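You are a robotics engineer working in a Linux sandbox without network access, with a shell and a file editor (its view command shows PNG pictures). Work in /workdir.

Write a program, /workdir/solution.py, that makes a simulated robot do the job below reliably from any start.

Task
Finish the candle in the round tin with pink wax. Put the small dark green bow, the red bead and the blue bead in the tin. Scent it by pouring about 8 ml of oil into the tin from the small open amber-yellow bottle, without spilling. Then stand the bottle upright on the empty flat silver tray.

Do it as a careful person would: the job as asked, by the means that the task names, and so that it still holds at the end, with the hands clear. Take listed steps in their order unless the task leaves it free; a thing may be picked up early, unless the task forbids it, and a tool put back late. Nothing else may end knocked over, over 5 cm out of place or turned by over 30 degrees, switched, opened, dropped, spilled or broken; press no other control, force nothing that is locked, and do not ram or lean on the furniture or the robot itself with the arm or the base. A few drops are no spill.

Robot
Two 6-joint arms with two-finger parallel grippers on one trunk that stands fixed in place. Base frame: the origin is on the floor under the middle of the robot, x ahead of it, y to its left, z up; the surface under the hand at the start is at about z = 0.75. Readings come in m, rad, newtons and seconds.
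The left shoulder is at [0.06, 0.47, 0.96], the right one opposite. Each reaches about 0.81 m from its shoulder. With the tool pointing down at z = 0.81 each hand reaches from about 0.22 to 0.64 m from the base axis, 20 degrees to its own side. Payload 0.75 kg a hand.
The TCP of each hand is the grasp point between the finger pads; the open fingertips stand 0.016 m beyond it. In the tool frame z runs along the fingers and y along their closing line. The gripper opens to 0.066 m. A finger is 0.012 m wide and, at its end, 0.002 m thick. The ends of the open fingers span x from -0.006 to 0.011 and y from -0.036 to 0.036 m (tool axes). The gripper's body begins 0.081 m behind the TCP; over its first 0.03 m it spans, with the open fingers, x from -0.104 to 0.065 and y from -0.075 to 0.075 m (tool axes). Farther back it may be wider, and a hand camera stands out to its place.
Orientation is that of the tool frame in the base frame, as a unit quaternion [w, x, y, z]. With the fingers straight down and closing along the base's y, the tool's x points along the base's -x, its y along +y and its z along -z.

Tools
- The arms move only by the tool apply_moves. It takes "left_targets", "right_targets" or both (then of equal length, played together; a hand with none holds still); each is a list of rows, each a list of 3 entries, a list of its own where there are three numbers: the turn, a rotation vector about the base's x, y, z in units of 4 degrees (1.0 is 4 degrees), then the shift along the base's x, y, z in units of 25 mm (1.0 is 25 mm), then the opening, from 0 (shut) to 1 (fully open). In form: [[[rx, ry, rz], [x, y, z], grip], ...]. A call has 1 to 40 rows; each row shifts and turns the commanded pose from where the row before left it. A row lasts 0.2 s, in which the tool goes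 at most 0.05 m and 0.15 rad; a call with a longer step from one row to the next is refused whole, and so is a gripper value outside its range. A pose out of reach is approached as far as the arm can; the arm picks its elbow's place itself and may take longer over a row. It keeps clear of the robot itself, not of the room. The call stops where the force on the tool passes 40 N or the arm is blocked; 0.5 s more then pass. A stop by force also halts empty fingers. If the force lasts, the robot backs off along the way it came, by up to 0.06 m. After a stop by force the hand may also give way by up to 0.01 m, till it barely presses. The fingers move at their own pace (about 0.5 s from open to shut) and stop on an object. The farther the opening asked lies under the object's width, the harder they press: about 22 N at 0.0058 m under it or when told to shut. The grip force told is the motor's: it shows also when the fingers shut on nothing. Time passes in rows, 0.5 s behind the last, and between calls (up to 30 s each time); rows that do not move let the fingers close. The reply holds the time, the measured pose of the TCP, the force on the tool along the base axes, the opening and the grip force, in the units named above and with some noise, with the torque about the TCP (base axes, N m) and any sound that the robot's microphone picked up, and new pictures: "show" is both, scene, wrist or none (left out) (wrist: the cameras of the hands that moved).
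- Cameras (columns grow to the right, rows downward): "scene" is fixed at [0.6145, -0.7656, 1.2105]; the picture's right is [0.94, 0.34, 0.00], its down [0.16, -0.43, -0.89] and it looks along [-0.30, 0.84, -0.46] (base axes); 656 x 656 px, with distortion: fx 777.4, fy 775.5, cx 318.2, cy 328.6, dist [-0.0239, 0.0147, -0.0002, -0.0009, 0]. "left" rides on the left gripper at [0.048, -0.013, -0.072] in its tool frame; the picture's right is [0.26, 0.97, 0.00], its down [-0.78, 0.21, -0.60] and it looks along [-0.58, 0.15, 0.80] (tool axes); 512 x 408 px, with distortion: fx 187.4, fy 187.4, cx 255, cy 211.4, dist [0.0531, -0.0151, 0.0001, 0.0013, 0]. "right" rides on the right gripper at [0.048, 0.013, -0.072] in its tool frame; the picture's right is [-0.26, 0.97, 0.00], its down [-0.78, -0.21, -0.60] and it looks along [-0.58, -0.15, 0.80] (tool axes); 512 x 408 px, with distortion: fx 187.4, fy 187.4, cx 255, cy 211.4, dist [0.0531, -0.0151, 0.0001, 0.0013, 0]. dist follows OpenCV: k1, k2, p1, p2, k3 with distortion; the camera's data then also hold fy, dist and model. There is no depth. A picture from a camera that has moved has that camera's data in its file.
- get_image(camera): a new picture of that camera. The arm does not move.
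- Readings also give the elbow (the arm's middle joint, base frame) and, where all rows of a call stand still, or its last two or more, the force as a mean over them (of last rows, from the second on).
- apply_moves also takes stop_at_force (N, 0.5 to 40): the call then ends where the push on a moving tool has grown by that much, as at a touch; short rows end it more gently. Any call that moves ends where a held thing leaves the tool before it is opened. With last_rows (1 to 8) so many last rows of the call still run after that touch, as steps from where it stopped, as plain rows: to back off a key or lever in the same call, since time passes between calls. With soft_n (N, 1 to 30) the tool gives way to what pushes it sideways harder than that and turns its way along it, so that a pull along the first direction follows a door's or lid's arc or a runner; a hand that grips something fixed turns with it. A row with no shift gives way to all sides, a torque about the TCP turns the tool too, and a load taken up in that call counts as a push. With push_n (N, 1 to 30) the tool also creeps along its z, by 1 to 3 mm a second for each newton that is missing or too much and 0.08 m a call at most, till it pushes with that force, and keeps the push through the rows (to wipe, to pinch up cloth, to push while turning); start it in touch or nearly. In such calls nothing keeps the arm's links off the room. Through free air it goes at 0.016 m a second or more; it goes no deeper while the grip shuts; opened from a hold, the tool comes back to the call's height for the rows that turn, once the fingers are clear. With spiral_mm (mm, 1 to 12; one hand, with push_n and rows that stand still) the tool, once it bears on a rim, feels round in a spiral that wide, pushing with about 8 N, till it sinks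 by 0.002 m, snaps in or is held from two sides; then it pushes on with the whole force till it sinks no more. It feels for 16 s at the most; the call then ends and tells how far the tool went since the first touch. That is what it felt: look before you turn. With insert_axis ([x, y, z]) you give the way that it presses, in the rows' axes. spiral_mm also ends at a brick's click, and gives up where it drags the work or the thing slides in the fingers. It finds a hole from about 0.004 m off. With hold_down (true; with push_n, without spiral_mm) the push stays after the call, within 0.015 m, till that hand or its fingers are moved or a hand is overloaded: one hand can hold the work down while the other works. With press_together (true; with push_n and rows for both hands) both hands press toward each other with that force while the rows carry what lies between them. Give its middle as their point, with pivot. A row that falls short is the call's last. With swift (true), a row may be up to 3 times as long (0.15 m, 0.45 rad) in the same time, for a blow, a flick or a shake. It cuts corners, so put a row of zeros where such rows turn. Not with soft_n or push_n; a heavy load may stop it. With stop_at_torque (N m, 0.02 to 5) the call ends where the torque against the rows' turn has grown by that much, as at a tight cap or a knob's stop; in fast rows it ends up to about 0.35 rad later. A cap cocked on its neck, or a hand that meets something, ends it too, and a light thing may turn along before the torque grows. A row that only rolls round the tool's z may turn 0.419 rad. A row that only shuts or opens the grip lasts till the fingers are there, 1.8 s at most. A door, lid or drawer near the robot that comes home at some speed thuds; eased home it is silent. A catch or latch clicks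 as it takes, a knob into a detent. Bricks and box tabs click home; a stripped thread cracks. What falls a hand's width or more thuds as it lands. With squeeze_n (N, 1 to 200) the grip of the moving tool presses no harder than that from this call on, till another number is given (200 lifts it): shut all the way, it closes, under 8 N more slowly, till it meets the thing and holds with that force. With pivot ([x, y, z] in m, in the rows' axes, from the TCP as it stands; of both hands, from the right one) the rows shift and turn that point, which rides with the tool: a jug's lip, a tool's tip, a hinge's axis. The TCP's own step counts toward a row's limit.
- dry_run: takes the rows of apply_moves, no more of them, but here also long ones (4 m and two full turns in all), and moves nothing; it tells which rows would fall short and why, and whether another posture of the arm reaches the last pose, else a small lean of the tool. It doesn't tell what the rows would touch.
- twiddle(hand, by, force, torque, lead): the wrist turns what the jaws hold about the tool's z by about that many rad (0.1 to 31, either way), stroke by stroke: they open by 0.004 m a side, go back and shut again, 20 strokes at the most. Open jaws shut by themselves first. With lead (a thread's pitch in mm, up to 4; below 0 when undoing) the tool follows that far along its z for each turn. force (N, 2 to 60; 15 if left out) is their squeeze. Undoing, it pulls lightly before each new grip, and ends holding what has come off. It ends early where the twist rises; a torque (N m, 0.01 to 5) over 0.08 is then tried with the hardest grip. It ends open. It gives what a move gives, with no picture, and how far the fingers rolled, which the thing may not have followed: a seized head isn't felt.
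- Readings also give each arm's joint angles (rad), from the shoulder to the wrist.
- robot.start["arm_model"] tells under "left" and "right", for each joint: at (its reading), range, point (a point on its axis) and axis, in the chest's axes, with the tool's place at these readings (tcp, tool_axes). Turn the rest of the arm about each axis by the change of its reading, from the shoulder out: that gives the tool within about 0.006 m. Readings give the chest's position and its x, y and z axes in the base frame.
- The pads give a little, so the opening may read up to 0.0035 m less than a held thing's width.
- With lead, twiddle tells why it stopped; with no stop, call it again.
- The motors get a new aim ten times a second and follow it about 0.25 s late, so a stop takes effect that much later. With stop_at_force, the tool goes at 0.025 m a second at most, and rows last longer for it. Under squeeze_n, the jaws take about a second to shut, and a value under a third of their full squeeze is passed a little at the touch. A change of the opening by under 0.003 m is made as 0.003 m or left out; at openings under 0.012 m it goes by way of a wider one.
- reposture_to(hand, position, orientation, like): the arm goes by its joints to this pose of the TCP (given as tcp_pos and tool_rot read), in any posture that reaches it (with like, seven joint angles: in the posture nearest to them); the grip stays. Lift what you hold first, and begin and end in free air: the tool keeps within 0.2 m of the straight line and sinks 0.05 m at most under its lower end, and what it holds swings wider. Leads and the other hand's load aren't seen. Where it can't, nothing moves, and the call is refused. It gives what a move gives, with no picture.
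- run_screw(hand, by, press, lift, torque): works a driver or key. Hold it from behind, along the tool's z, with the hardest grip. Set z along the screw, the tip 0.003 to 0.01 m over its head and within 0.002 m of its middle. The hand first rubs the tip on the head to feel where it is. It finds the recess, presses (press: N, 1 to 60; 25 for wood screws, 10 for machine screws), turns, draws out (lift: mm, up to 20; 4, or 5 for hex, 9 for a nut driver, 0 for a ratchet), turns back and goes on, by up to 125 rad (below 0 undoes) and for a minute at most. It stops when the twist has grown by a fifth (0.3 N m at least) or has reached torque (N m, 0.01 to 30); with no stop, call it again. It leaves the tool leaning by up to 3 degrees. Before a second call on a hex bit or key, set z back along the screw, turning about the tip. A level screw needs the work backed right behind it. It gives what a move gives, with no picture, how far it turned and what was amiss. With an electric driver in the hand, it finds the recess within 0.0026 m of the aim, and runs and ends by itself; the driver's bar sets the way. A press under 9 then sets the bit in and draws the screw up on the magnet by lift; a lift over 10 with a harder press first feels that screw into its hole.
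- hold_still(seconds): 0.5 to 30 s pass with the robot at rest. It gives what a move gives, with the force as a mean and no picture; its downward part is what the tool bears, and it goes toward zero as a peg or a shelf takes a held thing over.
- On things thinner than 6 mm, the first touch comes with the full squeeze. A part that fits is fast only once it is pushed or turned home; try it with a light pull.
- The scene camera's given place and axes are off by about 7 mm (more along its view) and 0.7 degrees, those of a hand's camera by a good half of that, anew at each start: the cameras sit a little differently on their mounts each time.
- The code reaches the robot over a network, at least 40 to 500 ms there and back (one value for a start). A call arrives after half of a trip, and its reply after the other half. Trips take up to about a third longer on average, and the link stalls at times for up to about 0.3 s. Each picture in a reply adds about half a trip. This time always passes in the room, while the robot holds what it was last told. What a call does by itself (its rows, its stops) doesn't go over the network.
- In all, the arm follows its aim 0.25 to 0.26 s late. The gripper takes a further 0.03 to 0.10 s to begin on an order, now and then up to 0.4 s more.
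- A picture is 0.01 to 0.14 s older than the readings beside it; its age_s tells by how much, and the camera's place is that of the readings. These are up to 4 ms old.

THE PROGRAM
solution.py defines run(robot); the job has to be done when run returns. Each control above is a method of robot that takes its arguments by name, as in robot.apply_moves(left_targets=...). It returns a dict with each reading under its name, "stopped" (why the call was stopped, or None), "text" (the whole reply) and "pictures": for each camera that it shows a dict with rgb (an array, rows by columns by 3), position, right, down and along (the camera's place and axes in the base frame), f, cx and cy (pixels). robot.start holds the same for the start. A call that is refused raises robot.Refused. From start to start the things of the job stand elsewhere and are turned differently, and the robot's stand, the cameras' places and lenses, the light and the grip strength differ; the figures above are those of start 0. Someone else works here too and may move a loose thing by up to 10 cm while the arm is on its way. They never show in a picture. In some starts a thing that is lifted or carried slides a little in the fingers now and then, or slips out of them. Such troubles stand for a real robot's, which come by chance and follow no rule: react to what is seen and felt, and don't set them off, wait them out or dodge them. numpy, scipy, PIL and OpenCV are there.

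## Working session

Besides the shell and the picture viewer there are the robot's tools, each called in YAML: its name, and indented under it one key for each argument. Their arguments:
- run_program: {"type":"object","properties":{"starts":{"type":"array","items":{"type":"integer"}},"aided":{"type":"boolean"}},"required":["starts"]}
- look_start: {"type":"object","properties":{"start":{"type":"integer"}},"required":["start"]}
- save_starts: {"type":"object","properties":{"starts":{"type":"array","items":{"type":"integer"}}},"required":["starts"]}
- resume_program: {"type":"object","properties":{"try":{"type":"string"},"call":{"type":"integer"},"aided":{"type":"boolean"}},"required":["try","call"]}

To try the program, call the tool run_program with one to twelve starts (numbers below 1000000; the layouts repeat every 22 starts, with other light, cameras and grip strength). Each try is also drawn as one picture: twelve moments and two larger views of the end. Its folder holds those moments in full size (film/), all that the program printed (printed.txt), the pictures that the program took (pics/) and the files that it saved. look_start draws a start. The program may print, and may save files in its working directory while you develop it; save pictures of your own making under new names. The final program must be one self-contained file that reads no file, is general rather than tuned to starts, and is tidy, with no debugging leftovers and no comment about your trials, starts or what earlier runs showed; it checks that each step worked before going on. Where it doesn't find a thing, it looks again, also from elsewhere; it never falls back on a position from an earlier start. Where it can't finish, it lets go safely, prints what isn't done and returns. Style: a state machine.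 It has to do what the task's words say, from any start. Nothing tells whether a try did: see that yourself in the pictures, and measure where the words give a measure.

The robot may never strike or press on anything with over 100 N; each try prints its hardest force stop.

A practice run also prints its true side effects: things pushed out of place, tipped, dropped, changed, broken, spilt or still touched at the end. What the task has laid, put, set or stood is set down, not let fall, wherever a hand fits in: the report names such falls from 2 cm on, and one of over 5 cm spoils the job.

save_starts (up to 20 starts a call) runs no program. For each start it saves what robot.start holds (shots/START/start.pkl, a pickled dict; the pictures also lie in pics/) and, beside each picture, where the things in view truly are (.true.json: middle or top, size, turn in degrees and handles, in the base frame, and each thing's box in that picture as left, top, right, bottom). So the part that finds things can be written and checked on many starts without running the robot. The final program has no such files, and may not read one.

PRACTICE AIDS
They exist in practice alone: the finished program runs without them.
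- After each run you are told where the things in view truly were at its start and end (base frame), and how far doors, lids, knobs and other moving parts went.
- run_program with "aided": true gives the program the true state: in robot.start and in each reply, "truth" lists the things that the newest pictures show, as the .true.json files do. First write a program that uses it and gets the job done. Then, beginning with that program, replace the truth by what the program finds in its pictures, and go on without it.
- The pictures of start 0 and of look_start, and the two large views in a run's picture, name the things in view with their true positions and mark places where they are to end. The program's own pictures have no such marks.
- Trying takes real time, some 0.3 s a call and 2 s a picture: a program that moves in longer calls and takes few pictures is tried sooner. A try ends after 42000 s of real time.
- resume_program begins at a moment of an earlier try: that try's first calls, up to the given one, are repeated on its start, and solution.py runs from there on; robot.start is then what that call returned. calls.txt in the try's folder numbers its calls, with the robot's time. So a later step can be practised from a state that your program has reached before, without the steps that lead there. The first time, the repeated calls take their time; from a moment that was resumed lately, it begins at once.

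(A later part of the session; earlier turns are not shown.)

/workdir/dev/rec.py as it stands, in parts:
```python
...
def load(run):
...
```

```bash
cd /workdir && cat src/j_job.py
```

```text
# ---------------------------------------------------------------------------------------------
# The job

DOSE, DOSE_SLACK, MOST_OIL = 8.0, 0.8, 30.0
CLEAR_LEVEL, FAINT_LEVEL = 0.65, 0.48       # the match of the oil's outline that one gauging needs, or two that agree
MOST_STEPS, MOST_TROUBLES, MOST_DRAUGHTS, MOST_LOOKS = 200, 10, 16, 5

# Poses for looking over the bench from above all that stands on it: x, y, and heading and lean in degrees.
LOOKOUTS = {
    "right": ((0.4, -0.4, -90, 0), (0.45, -0.3, -30, 0), (0.55, -0.2, 0, 30), (0.45, -0.15, -30, 0), (0.35, -0.05, -30, 30),
              (0.3, -0.05, 30, 0), (0.45, -0.15, 30, 0), (0.3, -0.2, 30, 30), (0.4, -0.3, 60, 30), (0.4, -0.2, 110, 20)),
    "left": ((0.48, 0.25, 30, 0), (0.45, 0.15, 30, 0), (0.45, 0.15, -30, 0), (0.5, 0.1, -30, 30), (0.3, 0.1, 0, 0),
             (0.3, -0.1, -60, 30), (0.3, 0.05, -90, 45), (0.35, 0.05, -120, 0)),
}
LOOKOUT_LEVEL = TABLE + 0.205


class Job:
    """The state machine. Each state is a method that returns the next; any Trouble leads to `recover`."""

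    def __init__(self, robot):
        self.robot, self.room = robot, Room()
        self.arms = [Arm(robot, "right"), Arm(robot, "left")]
        self.gains = {camera: white_balance(picture["rgb"]) for camera, picture in robot.start["pictures"].items()}
        self.scene_errors, self.calibrated = np.zeros(6), False
        self.bare = None                    # places on the bench with nothing around them
        self.arm = self.arms[0]             # the one at work
        self.target = None                  # the thing that it works on
        self.taking = None                  # the plan for taking that
        self.holding, self.hold = False, PLAIN_HOLD
        self.full = self.left = None        # the oil in the bottle at first and now
        self.tilted = None                  # the tool's axes in a draught that hasn't been gauged yet
        self.tilt_error = 0.0               # how much more tilt the oil needs than reckoned
        self.bow_let_in = None              # where in the tin the bow went, which can sink out of sight
        self.on_tray = False
        self.troubles = self.troubles_at_lift = self.draughts = 0

    def run(self):
        state, steps = self.survey, 0
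        while state:
            steps += 1
            if steps == MOST_STEPS:
                state = self.give_up
            try:
                note("==", state.__name__, self.target, self.arm.side)
                state = state()
            except (Trouble, self.robot.Refused) as trouble:
                print(f"{state.__name__}: {trouble}")
                note("TROUBLE", trouble)
                self.troubles += 1
                state = None if state == self.give_up else self.recover if self.troubles < MOST_TROUBLES else self.give_up
        for name in TRINKETS:
            if name not in self.room.in_tin:
                print(f"not done: the {name} is not in the tin")
        print(f"{'not done: ' * self.needs_oil}{self.poured:.1f} ml of {DOSE:.0f} ml of oil are poured")
        if not self.on_tray:
            print("not done: the bottle does not stand on the tray")

    @property
    def poured(self):
        return 0.0 if self.full is None else self.full - self.left

    @property
    def needs_oil(self):
        return bool(self.poured < DOSE - DOSE_SLACK)

    # ----- Looking

    def look(self, arm=None):
        camera = arm.side if arm else "scene"
        picture = self.robot.get_image(camera=camera)["pictures"][camera]
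        view = View(picture, self.gains[camera], arm.errors if arm else self.scene_errors, arm)
        for place, axes, width in [] if arm else [(*other.pose, other.width) for other in self.arms]:
            finger = FINGER_SHELL + [0, width / 2, 0]
            for part in (HAND_SHELL, finger, finger * [1, -1, 1]):
                view.hide(view.project(place + part @ axes.T))
        return view

    def locate(self, name, views, tolerance=0.0):
        """Look for a thing near its last place, or anywhere if it has none; note a change over `tolerance`."""
        known = self.room.places.get(name)
        near, within = (BENCH_MIDDLE, BENCH_REACH) if known is None else (known, 0.125)
        place, heading = None, 0.0
        if name == TRAY:
            place, heading, match = find_tray(views)
            found = match > 0.5
        elif name in ROUND:
            place, match = find_round(name, views, near, within)
            stayed = known is not None and length(place - known) < 0.006
            found = match > (0.28 if stayed else 0.42 if views[0].arm else 0.68)     # from afar, hands pass for things
        else:
            seen = find_small(name, views, near, within)
            found = seen is not None
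            if found:
                place, heading = seen.place, seen.heading
        note("  see" if found else "  NOT SEEN", name, views[0].arm.side if views[0].arm else "scene", place is not None and place[:2] * 1e3, "moved", known is not None and place is not None and (place - near)[:2] * 1e3, round(float(match if name in (TRAY, *ROUND) else seen.strength if seen else 0), 2))
        if found and (known is None or length((place - known)[:2]) > tolerance):
            self.room.places[name], self.room.headings[name] = np.r_[place[:2], TABLE], heading
        return found

    def shift_of(self, name, tolerance=0.0):
        """Find a thing again with the hand's camera, else with the scene camera; returns how far it has moved."""
        before = self.room.places[name]
        if not (self.locate(name, [self.look(self.arm)], tolerance) or self.locate(name, [self.look()], 0.008)):
            raise Trouble(f"the {name} is not seen")
        return length(self.room.places[name] - before)

    def watch(self):
        """Notice from the scene camera whether anything has been moved."""
        view = self.look()
        for name in (BOTTLE, TIN, TRAY, *TRINKETS):
            if name in self.room.places:
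                self.locate(name, [view], 0.02 if name == TRAY else 0.012)

    def look_into_tin(self, view, names):
        for name in names:
            place = find_in_wax(name, view, self.room.places[TIN])
            if place is not None:
                self.room.in_tin[name] = place - self.room.places[TIN]

    def check_hold(self):
        least, most = (0.024, 0.038) if self.target == BOTTLE else (0.003, 0.023)
        self.holding = least < self.arm.width < most
        if not self.holding:
            raise Trouble(f"the {self.target} is not in the hand")

    def refit_hold(self):
        """See how the bottle sits in the fingers now; returns the picture."""
        self.check_hold()
        view = self.look(self.arm)
        hold, match = find_hold(view)
        note("  hold", tool_axes(0, BOTTLE_LEAN) @ (hold.foot + BOTTLE_GRIP * hold.axis) * 1e3, np.degrees(tool_axes(0, BOTTLE_LEAN) @ hold.axis)[:2], round(match, 2), self.arm.width)
        if match < 0.33:
            raise Trouble("the bottle is not seen in the hand")
        self.hold = hold
        return view

    def gauge_oil(self):
        """Let the oil come to rest and see how much is left, if need be over bare bench."""
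        left, poured_with = math.inf, self.hold
        for again in (False, True):
            if again:
                self.carry_aside(self.arm)
            self.arm.wait(2.4)
            views, before = [self.refit_hold(), self.look(self.arm)], left
            left, match = oil_volume(views, self.hold, MOST_OIL if self.full is None else self.left + 1.5)
            note("  OIL", round(left, 2), round(match, 2), "expected")
            clear = match > (FAINT_LEVEL if abs(left - before) < 0.4 else CLEAR_LEVEL)
            if clear:
                break
        if self.tilted is None:
            if match < 0.3:
                raise Trouble("the level of the oil is not seen")
            self.full = left
        elif clear:
            self.tilt_error = min(self.hold.tilt(self.tilted) - tilt_keeping(left), self.tilt_error + 0.02)
        else:       # a shallow puddle has no clear outline, so go by the tilt
            tilt = max(hold.tilt(self.tilted) for hold in (poured_with, self.hold))
            left = min(self.left, kept_at(tilt - self.tilt_error))
        self.left, self.tilted = left, None

    # ----- Moving

    def travel(self, place, axes):
        """Go to a pose by a way that is clear of everything."""
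        arm, with_bottle = self.arm, self.holding and self.target == BOTTLE
        shell = self.hold.shell() if with_bottle else hand_shell(max(arm.opening, arm.width))
        path = self.room.route(arm, arm.posture_at(place, axes), shell, 0.02 if self.holding else 0.2,
                               self.hold.axis if with_bottle else None)
        arm.follow(path, 0.1 if self.holding else 0.15)
        note("  travel", len(path), (arm.pose[0] - place) * 1e3, arm.posture, "top", arm.forward(path)[0][:, 2].max().round(3))

    def reach(self, place, axes, within=0.0015):
        """Move straight to a pose near by and close in on it."""
        if length(place - self.arm.pose[0]) > 0.008:
            self.arm.slide(place, axes)
        left = self.arm.settle(place, axes, within)
        note("  reach", (self.arm.pose[0] - place) * 1e3)
        if left > 0.008:
            raise Trouble(f"the {self.arm.side} hand does not get to its place")

    def withdraw(self):
        place, axes = self.arm.pose
        self.arm.slide(place + withdrawal(self.target, axes), axes)

    def park(self):
        place = np.array([0.3, -0.45 * self.arm.mirror, 1.0])
        if length(self.arm.pose[0] - place) > 0.03:
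            self.travel(place, tool_axes(0, 0))

    def use(self, arm):
        if arm is not self.arm:
            self.park()
            self.arm = arm

    def close_hand(self):
        self.arm.grip(0, squeeze_n=25 if self.target == BOTTLE else 15)
        note("  closed", self.arm.width)
        self.check_hold()
        del self.room.places[self.target]
        self.troubles_at_lift = self.troubles
        place, axes = self.arm.pose
        for lift in self.taking.lifts:
            self.arm.slide(place + lift, axes)
        self.check_hold()

    def open_hand(self, opening=None):
        if self.holding and self.target != BOTTLE:
            self.arm.grip(0, squeeze_n=2)       # ease off first: a light thing springs out of a firm grip
        self.holding = False
        self.arm.grip(opening or (FULL_OPENING if self.target == BOTTLE else TRINKET_OPENING))

    def set_down(self, plan):
        """Lower the load from over its place till it stands, let go and draw back."""
        self.reach(plan.place + 0.008 * UP, plan.axes, 0.003)
        self.arm.touch(plan.place, plan.axes)
        note("  down", (self.arm.pose[0] - plan.place) * 1e3)
        self.check_hold()
        place, axes = self.arm.pose
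        self.room.places[self.target] = np.r_[(place + axes @ (self.hold.foot if self.target == BOTTLE else NIP))[:2], TABLE]
        self.open_hand()
        self.withdraw()

    def carry_aside(self, taker):
        """Carry the load over bare bench where the arm `taker` could take it; returns the plan to set it down."""
        anchors = [self.arm.pose[0]] if taker is self.arm else [self.arm.shoulder, taker.shoulder]
        spots = self.bare[np.argsort(length(self.bare[:, None] - anchors).max(1))[:40]]
        taking = np.array([plan_take(self.room, taker, self.target, spot).score for spot in spots])
        plan = plan_set(self.room, self.arm, self.target, self.hold, spots, taking)
        if not plan:
            raise Trouble(f"there is no place to put the {self.target} down")
        self.travel(plan.place + CARRY, plan.axes)
        return plan

    # ----- States

    def survey(self):
        """Look over the whole bench with all cameras."""
        views = []
        self.use(self.arms[0])
        for arm in self.arms[::-1]:
            self.use(arm)
            arm.opening = FULL_OPENING
            for x, y, heading, lean in LOOKOUTS[arm.side]:
                self.travel(np.array([x, y, LOOKOUT_LEVEL]), tool_axes(math.radians(heading), math.radians(lean)))
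                views.append(self.look(arm))
        self.park()
        views.append(self.look())
        if not self.calibrated:
            calibrate(self.arms, views)
            self.calibrated = True
            note("  errors", *[a.errors * 1e3 for a in self.arms], self.scene_errors * 1e3)
        room = self.room
        room.places = {}
        room.places[POT], room.headings[POT], match = find_pot(views)
        note("  pot", room.places[POT], np.degrees(room.headings[POT]), match)
        if match < 0.5:
            del room.places[POT]
        missing = [name for name in (TIN, BOTTLE, TRAY) if not self.locate(name, views)]
        if missing:
            raise Trouble("not seen: " + ", ".join(missing))
        for name in (CAP, PALE_BEAD, *TRINKETS):
            if name in room.in_tin or self.locate(name, views) and length(room.places[name] - room.places[TIN]) > TIN_RADIUS:
                continue
            room.places.pop(name, None)
            if name in TRINKETS:
                above = [view for view in views[:-1] if view.shows(room.places[TIN])]
                self.look_into_tin(min(above or views, key=lambda view: length((view.place - room.places[TIN])[:2])), [name])
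                if name == BOW and name not in room.in_tin and self.bow_let_in is not None:
                    print(f"the {name} was let into the wax and is seen nowhere else: it is taken to have sunk")
                    room.in_tin[name] = self.bow_let_in
                if name not in room.in_tin:
                    raise Trouble(f"the {name} is not seen")
        grid = chart(TABLE)
        wood = cv2.blur(1.0 * (overhead(views, woodiness, grid) > 0.4), (19, 19))
        self.bare = grid[::8, ::8][wood[::8, ::8] > 0.93]
        return self.choose

    def choose(self):
        """Decide what to take next, and with which arm: best with one that can do all that follows."""
        room = self.room
        waiting = [name for name in TRINKETS if name not in room.in_tin] + [BOTTLE] * (self.needs_oil or not self.on_tray)
        if not waiting:
            return self.park
        self.target = name = waiting[0]
        self.watch()

        def worth(arm):
            if name == BOTTLE:
                onward = [plan_pour(room, arm, PLAIN_HOLD, math.pi / 2)] * self.needs_oil + [plan_stand(room, arm, PLAIN_HOLD)]
            else:
                onward = [plan_drop(room, arm, name)]
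            taking = plan_take(room, arm, name, room.places[name])
            note("  worth", arm.side, np.array([plan.score for plan in [taking, *onward]]))
            return taking.score + sum(max(plan.score, floor) for plan, floor in zip(onward, (-3, -0.5)))

        self.use(max(self.arms, key=worth))
        return self.approach

    def approach(self):
        """Bring the open hand near the target and see whether it is still there."""
        name = self.target
        for _ in range(MOST_LOOKS):
            plan = plan_take(self.room, self.arm, name, self.room.places[name])
            if not plan:
                raise Trouble(f"the {name} is out of reach")
            self.taking, self.arm.opening = plan, FULL_OPENING if name == BOTTLE else TRINKET_OPENING
            self.travel(plan.place + withdrawal(name, plan.axes), plan.axes)
            if self.shift_of(name) < (0.02 if name == BOTTLE else 0.012):
                return self.grasp if name == BOTTLE else self.nip
        raise Trouble(f"the {name} does not stay in place")

    def nip(self):
        """Pick a trinket off the bench."""
        name, axes = self.target, self.taking.axes
        short = NIP_SHORT * unit(axes[:, 0] * [1, 1, 0])
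        for height in (0.022, 0.008):
            self.reach(nipping(self.room.places[name] + short, axes) + height * UP, axes)
            if self.shift_of(name) > 0.008:
                raise Trouble(f"the {name} has moved")
        place = nipping(self.room.places[name] + short, axes)
        self.reach(place + 0.008 * UP, axes)
        height = self.arm.touch(place, axes)
        note("  touched", (height - place[2]) * 1e3, (self.arm.pose[0] - place) * 1e3)
        self.arm.settle(np.r_[place[:2], height], axes, 0.002, 3)
        note("  down", (self.arm.pose[0] - place) * 1e3, self.arm.push)
        self.close_hand()
        return self.deliver

    def grasp(self):
        """Take the bottle by its sides and lift it."""
        axes, foot = self.taking.axes, self.room.places[BOTTLE]
        for back in (0.035, 0.0):
            self.reach(foot - axes @ PLAIN_HOLD.foot - back * axes[:, 2], axes)
            view = self.look(self.arm)
            hold, match = fit_hold(view, Hold((foot - view.tool[0]) @ view.tool[1], view.tool[1][2]),
                                   np.array([0.005, 0.004, 0.003, 0.02, 0.02]))
            note("  fit", (view.from_tool(hold.foot) - foot) * 1e3, round(match, 2))
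            if match < 0.33:
                raise Trouble("the bottle is not between the fingers")
            foot = view.from_tool(hold.foot)
        self.reach(foot - axes @ PLAIN_HOLD.foot, axes)
        self.hold, self.on_tray = PLAIN_HOLD, False
        self.close_hand()
        self.refit_hold()
        return self.deliver

    def deliver(self):
        """See that the way is as it was, and go on with what the load is for."""
        self.watch()
        return self.drop if self.target != BOTTLE else self.pour if self.needs_oil else self.stand

    def drop(self):
        """Carry the trinket to the tin, put it in and see that it lies there, or the bow at least nowhere else."""
        room, name = self.room, self.target
        for _ in range(MOST_LOOKS):
            plan, tin = plan_drop(room, self.arm, name), room.places[TIN]
            if not plan:
                return self.hand_over
            if name == BOW:
                self.bow_let_in = plan.place + plan.axes @ NIP - tin
            self.travel(plan.place + 0.02 * UP, plan.axes)
            self.check_hold()
            if self.shift_of(TIN) < 0.008:
                break
        else:
            raise Trouble("the tin does not stay in place")
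        place = plan.place + room.places[TIN] - tin
        self.reach(place + 0.02 * UP, plan.axes, 0.002)
        self.reach(place, plan.axes, 0.002)
        self.check_hold()
        self.open_hand(self.arm.width + 0.006)
        self.arm.slide(place + 0.045 * UP, plan.axes)
        self.open_hand()
        self.look_into_tin(self.look(self.arm), [name, *room.in_tin])
        if name in room.in_tin:
            return self.choose
        if name == BOW:
            return self.survey
        raise Trouble(f"the {name} is not seen in the tin")

    def pour(self):
        """Pour one draught and see what is left; the more is still to pour, the shorter the draught aims."""
        arm = self.arm
        if self.full is None or self.tilted is not None:
            self.gauge_oil()
        if not self.needs_oil or self.draughts >= MOST_DRAUGHTS:
            return self.stand
        rest = min(DOSE - self.poured, DOSE)
        keep = self.left - rest * (1 - 0.5 * (rest / DOSE) ** 2)
        tilt = min(tilt_keeping(keep) + self.tilt_error, math.radians(104))
        for _ in range(MOST_LOOKS):
            if self.hold.slipping:
                return self.regrip
            plan = plan_pour(self.room, arm, self.hold, tilt)
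            if not plan:
                return self.hand_over
            if length(plan.place - arm.pose[0]) > 0.012 or length(turn_of(plan.axes @ arm.pose[1].T)) > 0.1:
                self.travel(plan.place, plan.axes)
                self.refit_hold()
            elif self.shift_of(TIN, 0.005) == 0:
                break
        else:
            raise Trouble("the tin does not stay in place")
        self.reach(plan.place, plan.axes, 0.003)
        self.draughts += 1
        rolled = self.hold.roll_for(min(tilt, tilt_keeping(self.left)) - 0.2)
        arm.roll(plan.way * rolled, 0.6)
        place, axes = arm.pose
        more = self.hold.roll_for(tilt) - self.hold.roll_for(self.hold.tilt(axes))
        miss = (place + self.hold.lip(axes @ rot(2, plan.way * more))[0] - self.room.places[TIN])[:2]
        note("  half", (place - plan.place) * 1e3, "miss", miss * 1e3)
        if length(miss) > 0.013:
            raise Trouble("the lip is not over the tin")
        self.tilted = axes @ rot(2, plan.way * more)
        arm.roll(plan.way * more, 0.2)
        arm.wait(2)
        self.tilted = arm.pose[1]
        note("  POUR", np.degrees([tilt, self.hold.tilt(self.tilted), self.tilt_error]), "from", round(self.left, 2), "keep", round(keep, 2), "lip", (arm.pose[0] + self.hold.lip(arm.pose[1])[0] - self.room.places[TIN]) * 1e3)
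        arm.roll(-plan.way * (rolled + more), 0.5)
        note("  back", (arm.pose[0] - plan.place) * 1e3)
        return self.pour

    def stand(self):
        """Stand the bottle on the tray."""
        for _ in range(MOST_LOOKS):
            plan, tray = plan_stand(self.room, self.arm, self.hold), self.room.places[TRAY]
            if not plan:
                return self.hand_over
            self.travel(plan.place + CARRY, plan.axes)
            foot = self.hold.foot
            self.locate(TRAY, [self.refit_hold(), self.look()], 0.015)
            if self.room.places[TRAY] is tray and length(self.hold.foot - foot) < 0.003:
                self.set_down(plan)
                return self.inspect
        raise Trouble("the tray does not stay in place")

    def hand_over(self):
        """Leave the load to the other arm."""
        self.set_down(self.carry_aside(self.arms[self.arm is self.arms[0]]))
        return self.choose

    def regrip(self):
        """Put the bottle down, to take it anew."""
        self.set_down(self.carry_aside(self.arm))
        return self.choose

    def inspect(self):
        """See that the bottle stands on the tray."""
        room = self.room
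        views = [self.look(self.arm)]
        self.park()
        views += [self.look(self.arm), self.look()]
        foot, match = find_round(BOTTLE, views, room.places[BOTTLE], 0.05, TRAY_FLOOR)
        self.locate(TRAY, views[1:], 0.015)
        note("  final", foot * 1e3, match)
        if match < 0.35 or (np.abs((foot - room.places[TRAY]) @ rot(2, room.headings[TRAY]))[:2] > TRAY_HALF - BOTTLE_RADIUS).any():
            raise Trouble("the bottle is not seen standing on the tray")
        self.on_tray = True
        return self.choose if self.draughts < MOST_DRAUGHTS else None

    def make_safe(self):
        """Have the bottle upright and a load clear of the bench; open and draw back an empty hand."""
        arm = self.arm
        arm.wait(0.6)
        if self.holding and self.target == BOTTLE:
            up = arm.pose[1][2]
            arm.roll(math.atan2(-up[1], -up[0]), 0.5)
        self.holding = self.holding and arm.width > 0.003
        if not self.holding:
            self.open_hand()
        place, axes = arm.pose
        low = place[2] < TABLE + (0.07 if self.holding and self.target == BOTTLE else 0.04 if self.holding else 0.1)
        away = place + (0.03 * UP if self.holding else withdrawal(self.target, axes))
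        if low and not np.isnan(arm.inverse(away, axes, RESERVE)).any():
            arm.slide(away, axes)

    def recover(self):
        self.make_safe()
        self.room.whim = 0.15 * level(self.room.random.uniform(0, 2 * math.pi))
        if not self.holding:
            return self.survey
        return self.deliver if self.troubles < self.troubles_at_lift + 2 else self.regrip

    def give_up(self):
        """Let go safely and get out of the way."""
        self.make_safe()
        if self.holding:
            self.set_down(self.carry_aside(self.arm))
        self.park()


def run(robot):
    Job(robot).run()
```

```bash
cd /workdir && cat > dev/tinsheet.py <<'E'
import sys,json,glob,os,cv2,numpy as np
def proj(c,p):
    d=np.array(p)-c['position'];x,y,z=d@c['right'],d@c['down'],d@c['along']
    if z<=0.02:return None
    x/=z;y/=z;r=x*x+y*y;k=1+c['dist'][0]*r+c['dist'][1]*r*r
    return c['cx']+c['f']*x*k,c['cy']+c['fy']*y*k,z
rows=[]
for a in sys.argv[1:]:
    run,x,y=a.split(':');p=[float(x),float(y),0.765];c=[]
    for f in sorted(glob.glob(f'runs/{run}/pics/*.json')):
        if 'scene' in f or 'true' in f: continue
        cam=json.load(open(f));q=proj(cam,p)
        if q and q[2]<0.2 and 40<q[0]<470 and 30<q[1]<380 and cam['position'][2]-p[2]>0.6*np.linalg.norm(np.array(cam['position'])-p): c.append((f,q))
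    out=[]
    for f,q in c:
        im=cv2.imread(f[:-5]+'.png');h=int(187*0.048/q[2])
        t=cv2.resize(cv2.getRectSubPix(im,(2*h,2*h),q[:2]),(220,220),interpolation=cv2.INTER_CUBIC)
        cv2.putText(t,run[-3:]+' '+os.path.basename(f)[:-5],(3,14),0,.45,(255,255,0),1);out.append(t)
    out=out[:7] if len(out)<=7 else out[:14]
    while len(out)%7: out.append(out[0]*0)
    rows+=[np.hstack(out[i:i+7]) for i in range(0,len(out),7)]
cv2.imwrite('viz/tinsheet.png',np.vstack(rows))
E
python3 dev/tinsheet.py 063_start151:0.522:-0.138 063_start152:0.515:-0.065 063_start153:0.496:-0.1 063_start154:0.533:-0.196 && python3 -c "
from PIL import Image;print(Image.open('/workdir/viz/tinsheet.png').size)"
```

```text
(1540, 1760)
```

View /workdir/viz/tinsheet.png

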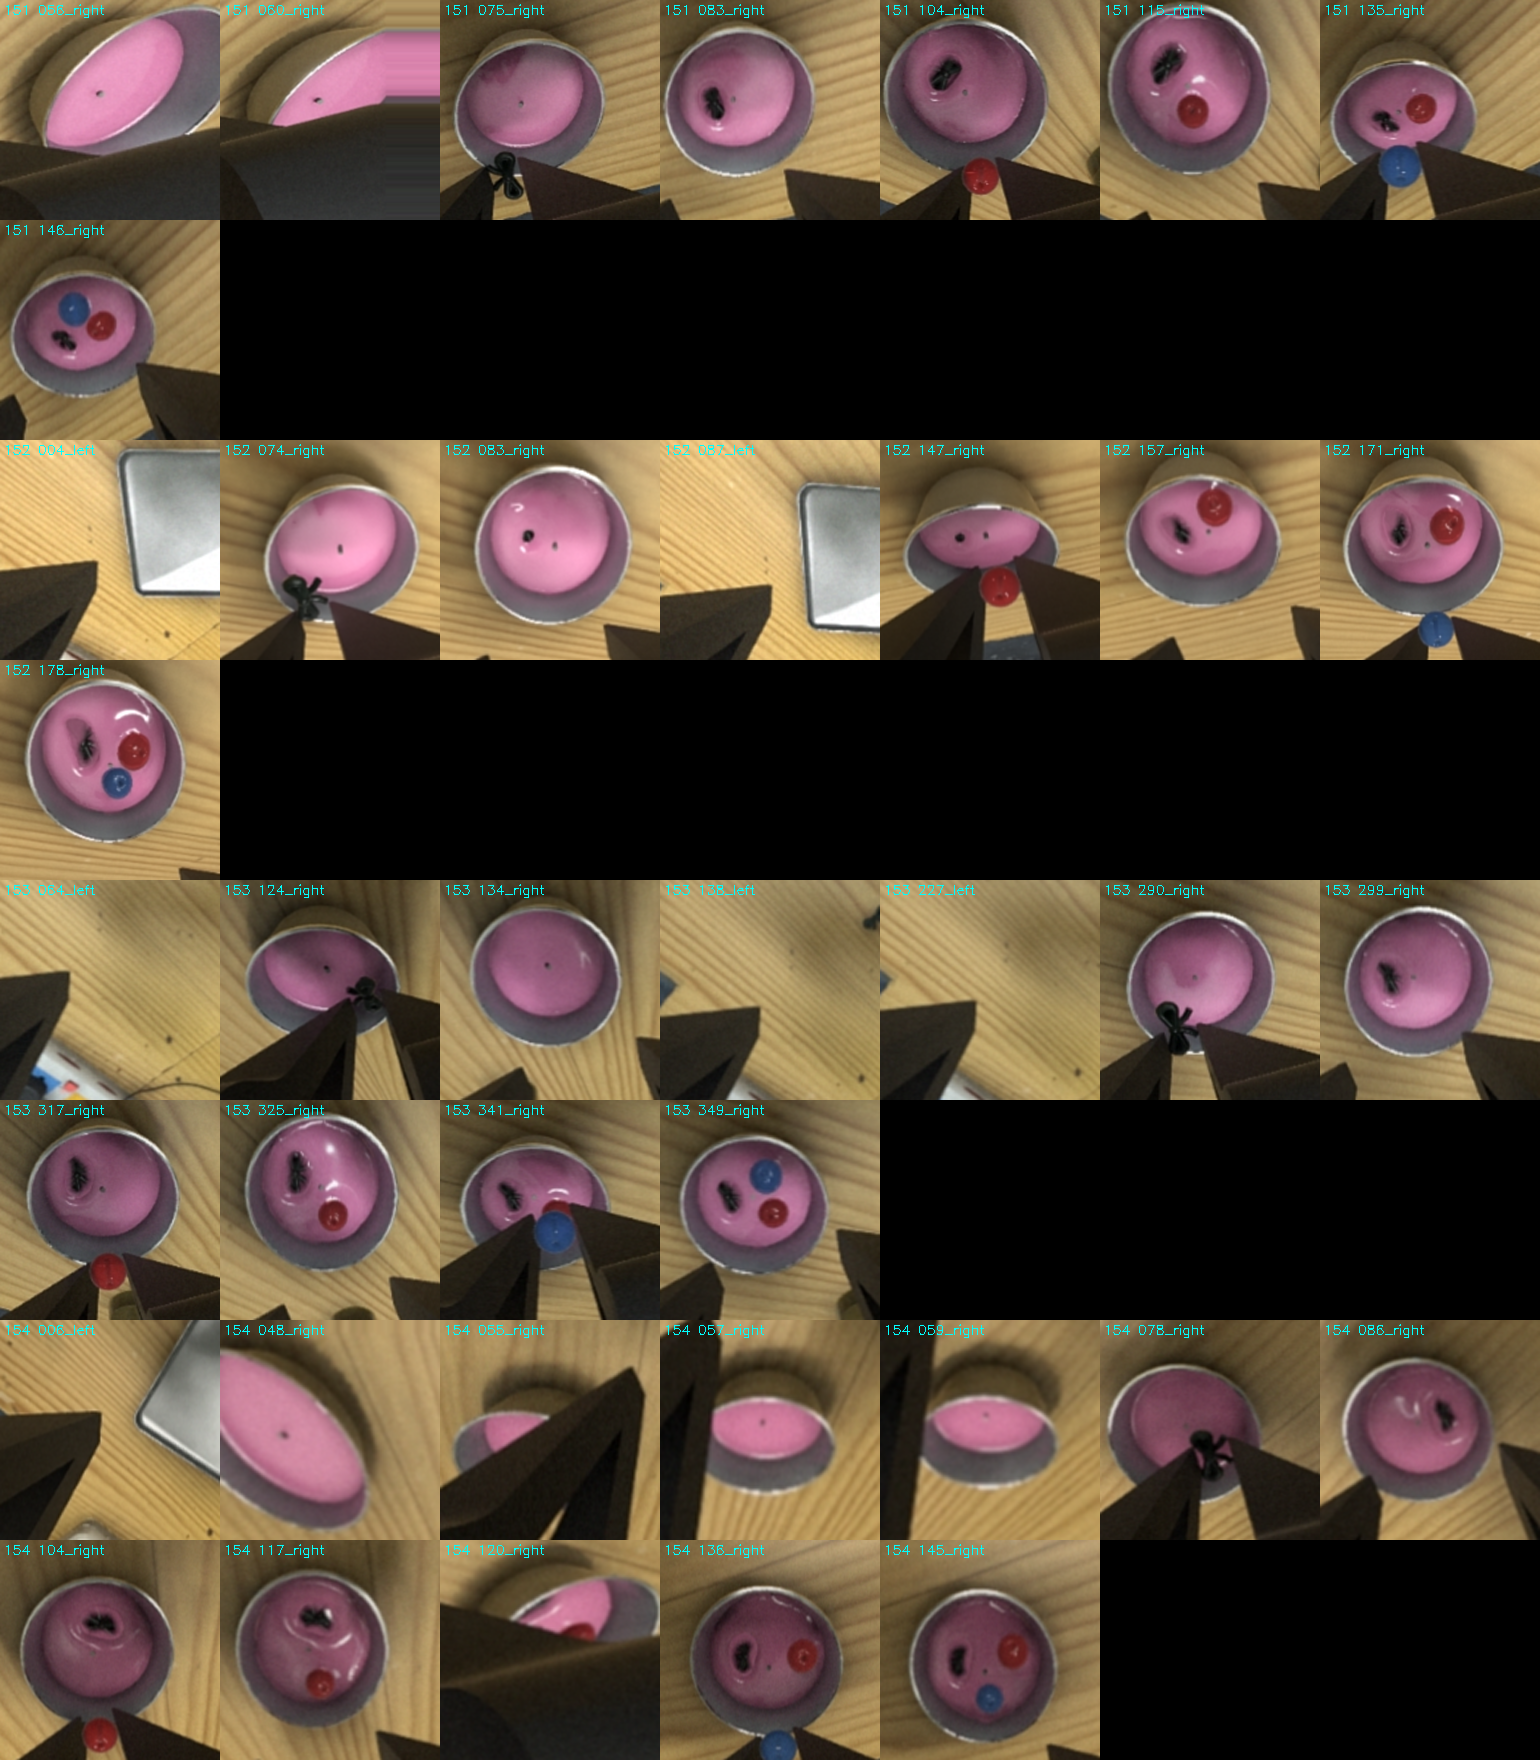

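```bash
cd /workdir && ls runs/063_start153/pics | grep scene.png | tr '\n' ' '; echo; grep -n -v -E "apply_moves$|get_image$|hold_still$" runs/063_start153/calls.txt | head; python3 - <<'E'
import cv2,numpy as np,glob,os
fs=sorted(glob.glob('/workdir/runs/063_start153/pics/*_scene.png'))
out=[]
for f in fs[:15]:
    im=cv2.imread(f)[130:600,90:560];im=cv2.resize(im,(380,380),interpolation=cv2.INTER_AREA)
    cv2.putText(im,os.path.basename(f)[:3],(3,18),0,.6,(255,255,0),2);out.append(im)
while len(out)%4: out.append(out[0]*0)
cv2.imwrite('/workdir/viz/s153.png',np.vstack([np.hstack(out[i:i+4]) for i in range(0,len(out),4)]))
out=[]
for s in (151,152,153,154):
    f=sorted(glob.glob(f'/workdir/runs/063_start{s}/pics/*_scene.png'))[-1];im=cv2.imread(f);cv2.putText(im,str(s),(3,22),0,.8,(255,255,0),2);out.append(im)
cv2.imwrite('/workdir/viz/ends.png',np.vstack([np.hstack(out[:2]),np.hstack(out[2:])]))
E
```

```text
000_scene.png 052_scene.png 053_scene.png 057_scene.png 109_scene.png 110_scene.png 122_scene.png 180_scene.png 181_scene.png 198_scene.png 206_scene.png 267_scene.png 268_scene.png 288_scene.png 300_scene.png 315_scene.png 326_scene.png 339_scene.png 350_scene.png 367_scene.png 409_scene.png 420_scene.png 
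```

View /workdir/viz/s153.png

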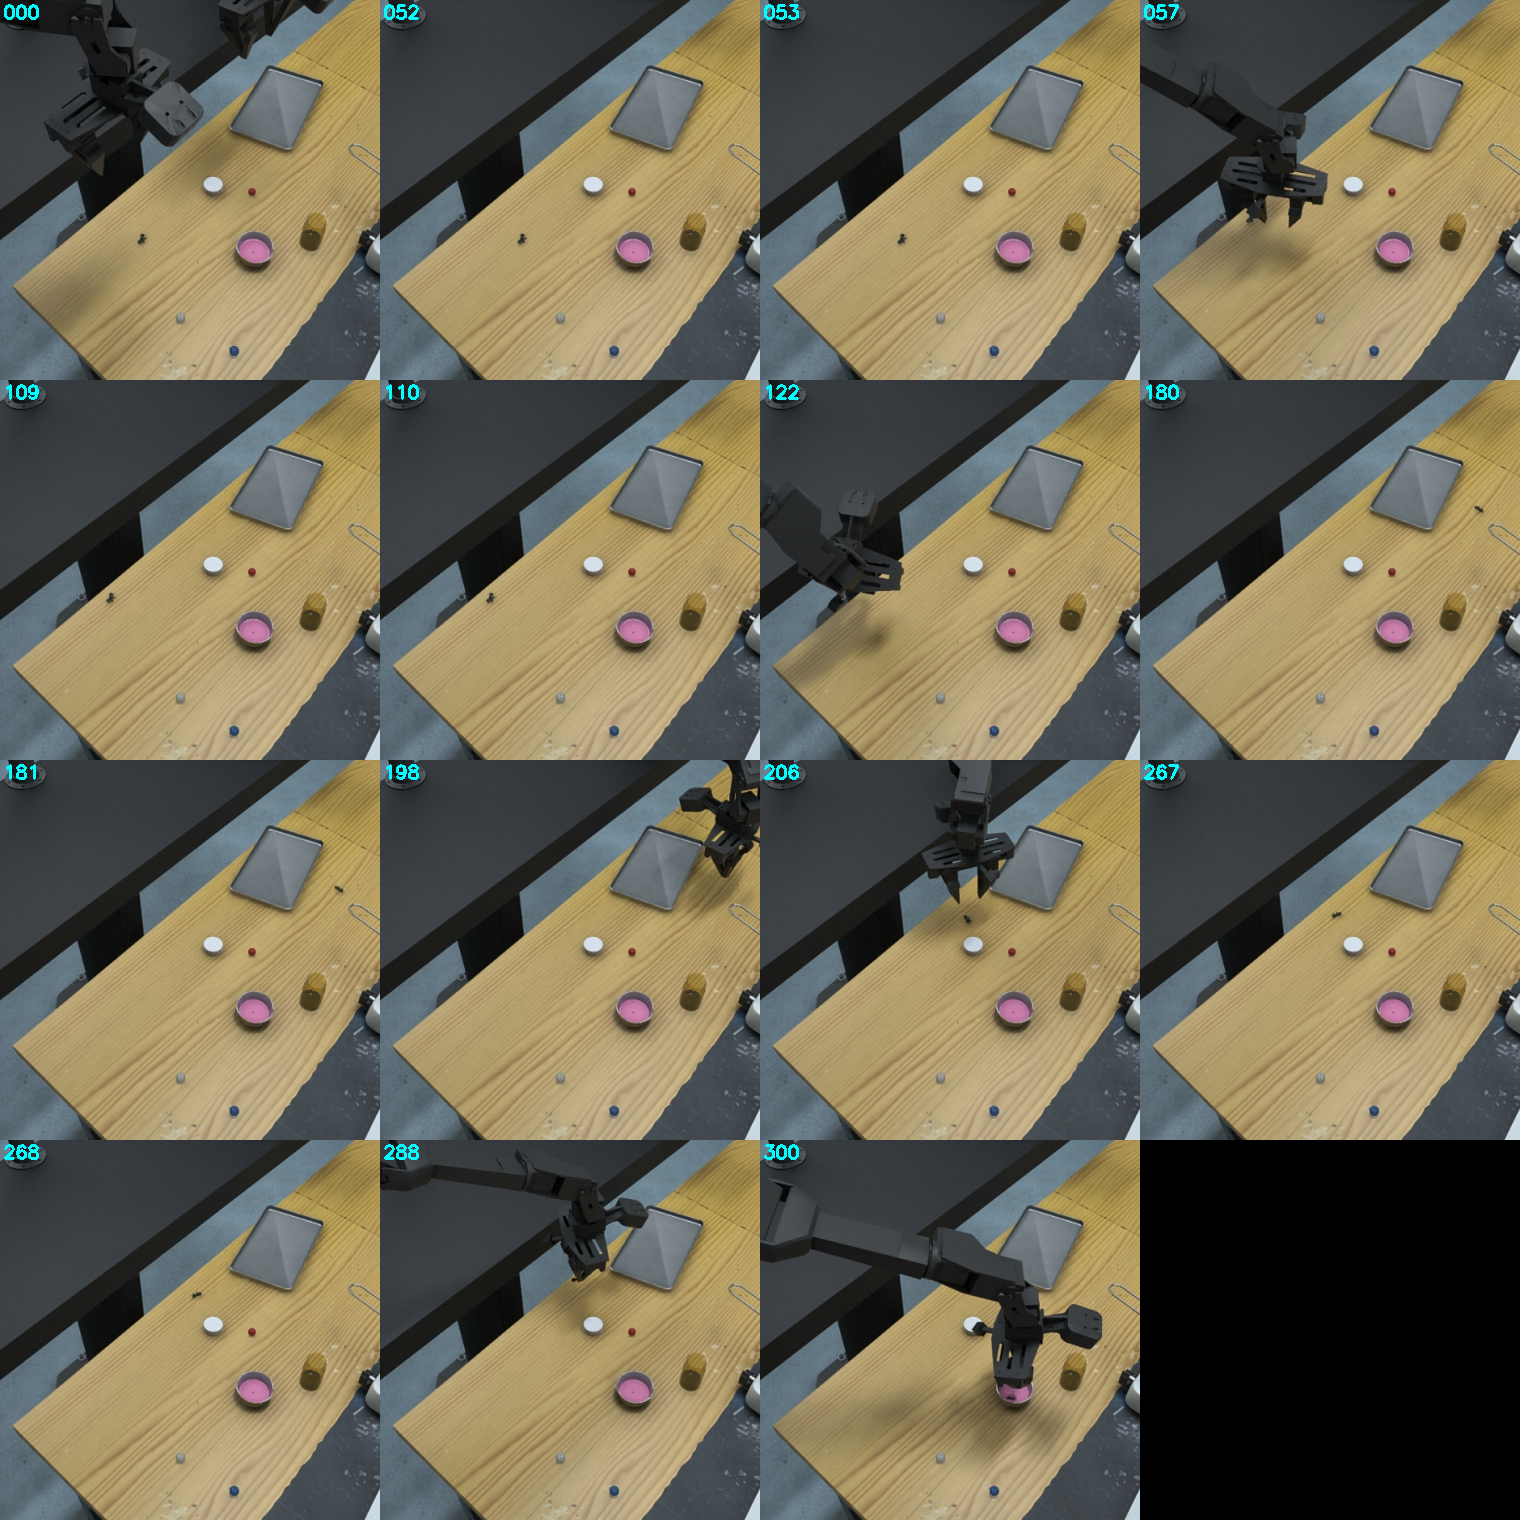

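View /workdir/viz/ends.png

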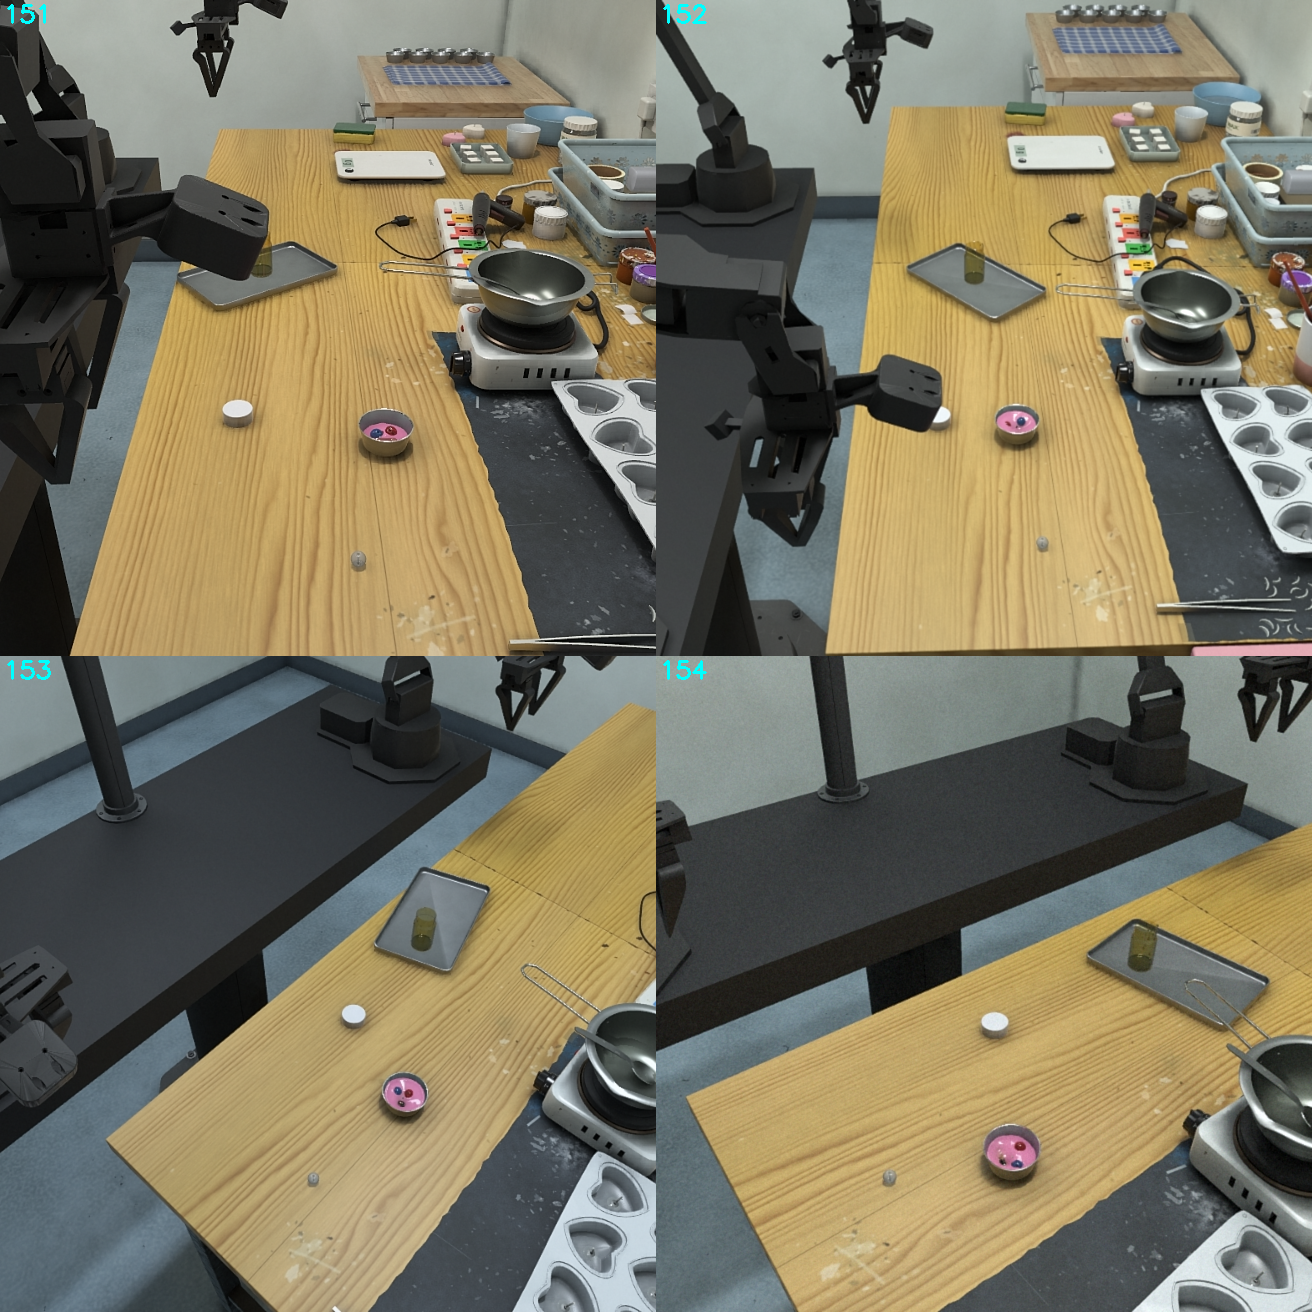

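```bash
cd /workdir && cat dev/pr.sh dev/use.sh dev/mk.sh; echo ---- probe; cat dev/probe.py; echo ---- wrapper; cat dev/wrapper.py; echo ---- ; ls -d runs/04[2-9]* runs/05[0-3]* runs/05[5-9]* runs/06[0-2]* | tr '\n' ' '; echo; sed -n 100,128p runs/063_start153/calls.txt | tr '\n' ';'
```

```text
cd /workdir; python3 - "$1" <<'P'
import sys
open('/workdir/solution.py','w').write(open('/workdir/dev/probe.py').read().replace('#BODY',sys.argv[1]))
P
# usage: sh use.sh [config text]
cd /workdir; sh dev/mk.sh; python3 - "$1" <<'P'
import sys
open('/workdir/solution.py','w').write(open('/workdir/dev/wrapper.py').read().replace('#CONFIG',sys.argv[1]))
P
cd /workdir; cat src/*.py > dev/sol.py
---- probe
import numpy as np
def line(r,tag):
    t={x['name']:x for x in r.get('truth') or []}
    n=t.get('candle tin')
    o=[tag,r.get('t'),r.get('right_gripper_width'),r.get('right_grasp_force'),n and n['centre'],n and n.get('yaw')]
    for k in ('green resin bow',):
        if k in t and n:o+=[k[:5],np.round((np.array(t[k]['centre'])-[*n['centre'][:2],.75])*1e3).astype(int),t[k].get('tilt'),t[k].get('yaw')]
    print(*o)
def run(robot):
    w=robot.start['right_gripper_width'];z=[0,0,0]
    line(robot.get_image(camera='right'),'before')
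    def mv(shift=z,g=0,n=1,**k):
        r=robot.apply_moves(right_targets=[[z,[s/25/n for s in shift],g/.066]]*n,**k);line(r,'mv %s %.4f %s'%(shift,g,k));return r
    #BODY
---- wrapper
import sys
sys.path.insert(0,'/workdir/dev')
import sol, numpy as np, time, pickle, os
from rec import Rec
np.set_printoptions(precision=2,suppress=True,linewidth=200)
RESUME=None
def patch(job):pass
#CONFIG
def run(robot):
    robot=Rec(robot);f=open('out.txt','w',buffering=1);t0=time.process_time();states={}
    def note(*a):
        if a[0]=='==':
            robot.tag=a[1]+':'+str(a[2])
            states.setdefault(robot.n,pickle.dumps((a[1],{k:v for k,v in job.__dict__.items() if k not in('robot','arms','arm') and not callable(v)},[{k:v for k,v in x.__dict__.items() if k!='robot'} for x in job.arms],job.arms.index(job.arm))))
            pickle.dump(states,open('states.pkl','wb'))
        print(*a,*(['call',robot.n,'cpu %.0f'%(time.process_time()-t0)] if a[0]=='==' else []),file=f)
        if a[0]=='  POUR' and robot.start.get('truth'):
            t={t['name']:t for t in robot.get_image(camera='scene')['truth']}
            b,n=t.get('yellow fragrance oil bottle'),t.get('candle tin')
            if b and n:
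                arm=job.arm;p,R=arm.pose;ax=R@job.hold.axis;h=sol.unit(ax*[1,1,0]);c=np.array(b['centre'])
                lip=c+ax*sol.BOTTLE_HEIGHT/2-[0,0,sol.NECK_RADIUS];d=lip-n['centre']
                print('  TRUE tilt',b['tilt'],'lip onward %.1f aside %.1f over rim %.1f'%(d@h*1e3,np.cross(h,d)[2]*1e3,(lip[2]-.776)*1e3),file=f)
    sol.note=note
    if RESUME:robot.start={**robot.start,'pictures':{}}
    job=sol.Job(robot)
    if RESUME:
        name,d,arms,i=pickle.loads(pickle.load(open(f'/workdir/runs/{RESUME[0]}/states.pkl','rb'))[RESUME[1]])
        job.__dict__.update(d);job.arm=job.arms[i]
        for a,x in zip(job.arms,arms):a.__dict__.update(x)
        def resumed():
            del job.survey;return getattr(job,name)
        job.survey=resumed
    patch(job);job.run()
----
runs/042_start127 runs/043_start131 runs/044_start131 runs/045_start127 runs/046_start127 runs/047_start127 runs/048_start127 runs/049_start127 runs/050_start127 runs/051_start127 runs/052_start131 runs/053_start131 runs/055_start141 runs/056_start144 runs/057_start141 runs/058_start141 runs/059_start144 runs/060_start144 runs/061_start141 runs/062_start131 runs/062_start141 runs/062_start144 runs/062_start145 runs/062_start146 runs/062_start148 runs/062_start149 runs/062_start150 
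100 218.6 s apply_moves;101 218.8 s get_image;102 220.1 s apply_moves;103 221.1 s apply_moves;104 222.2 s apply_moves;105 223.2 s apply_moves;106 224.7 s apply_moves;107 226.9 s apply_moves;108 228.4 s apply_moves;109 231.0 s apply_moves;110 231.2 s get_image;111 237.5 s apply_moves;112 241.8 s apply_moves;113 242.1 s get_image;114 243.9 s apply_moves;115 244.2 s get_image;116 247.6 s apply_moves;117 247.8 s get_image;118 250.3 s apply_moves;119 250.5 s get_image;120 253.6 s apply_moves;121 253.8 s get_image;122 257.4 s apply_moves;123 257.6 s get_image;124 263.7 s apply_moves;125 263.9 s get_image;126 268.8 s apply_moves;127 269.0 s get_image;128 275.1 s apply_moves;
```

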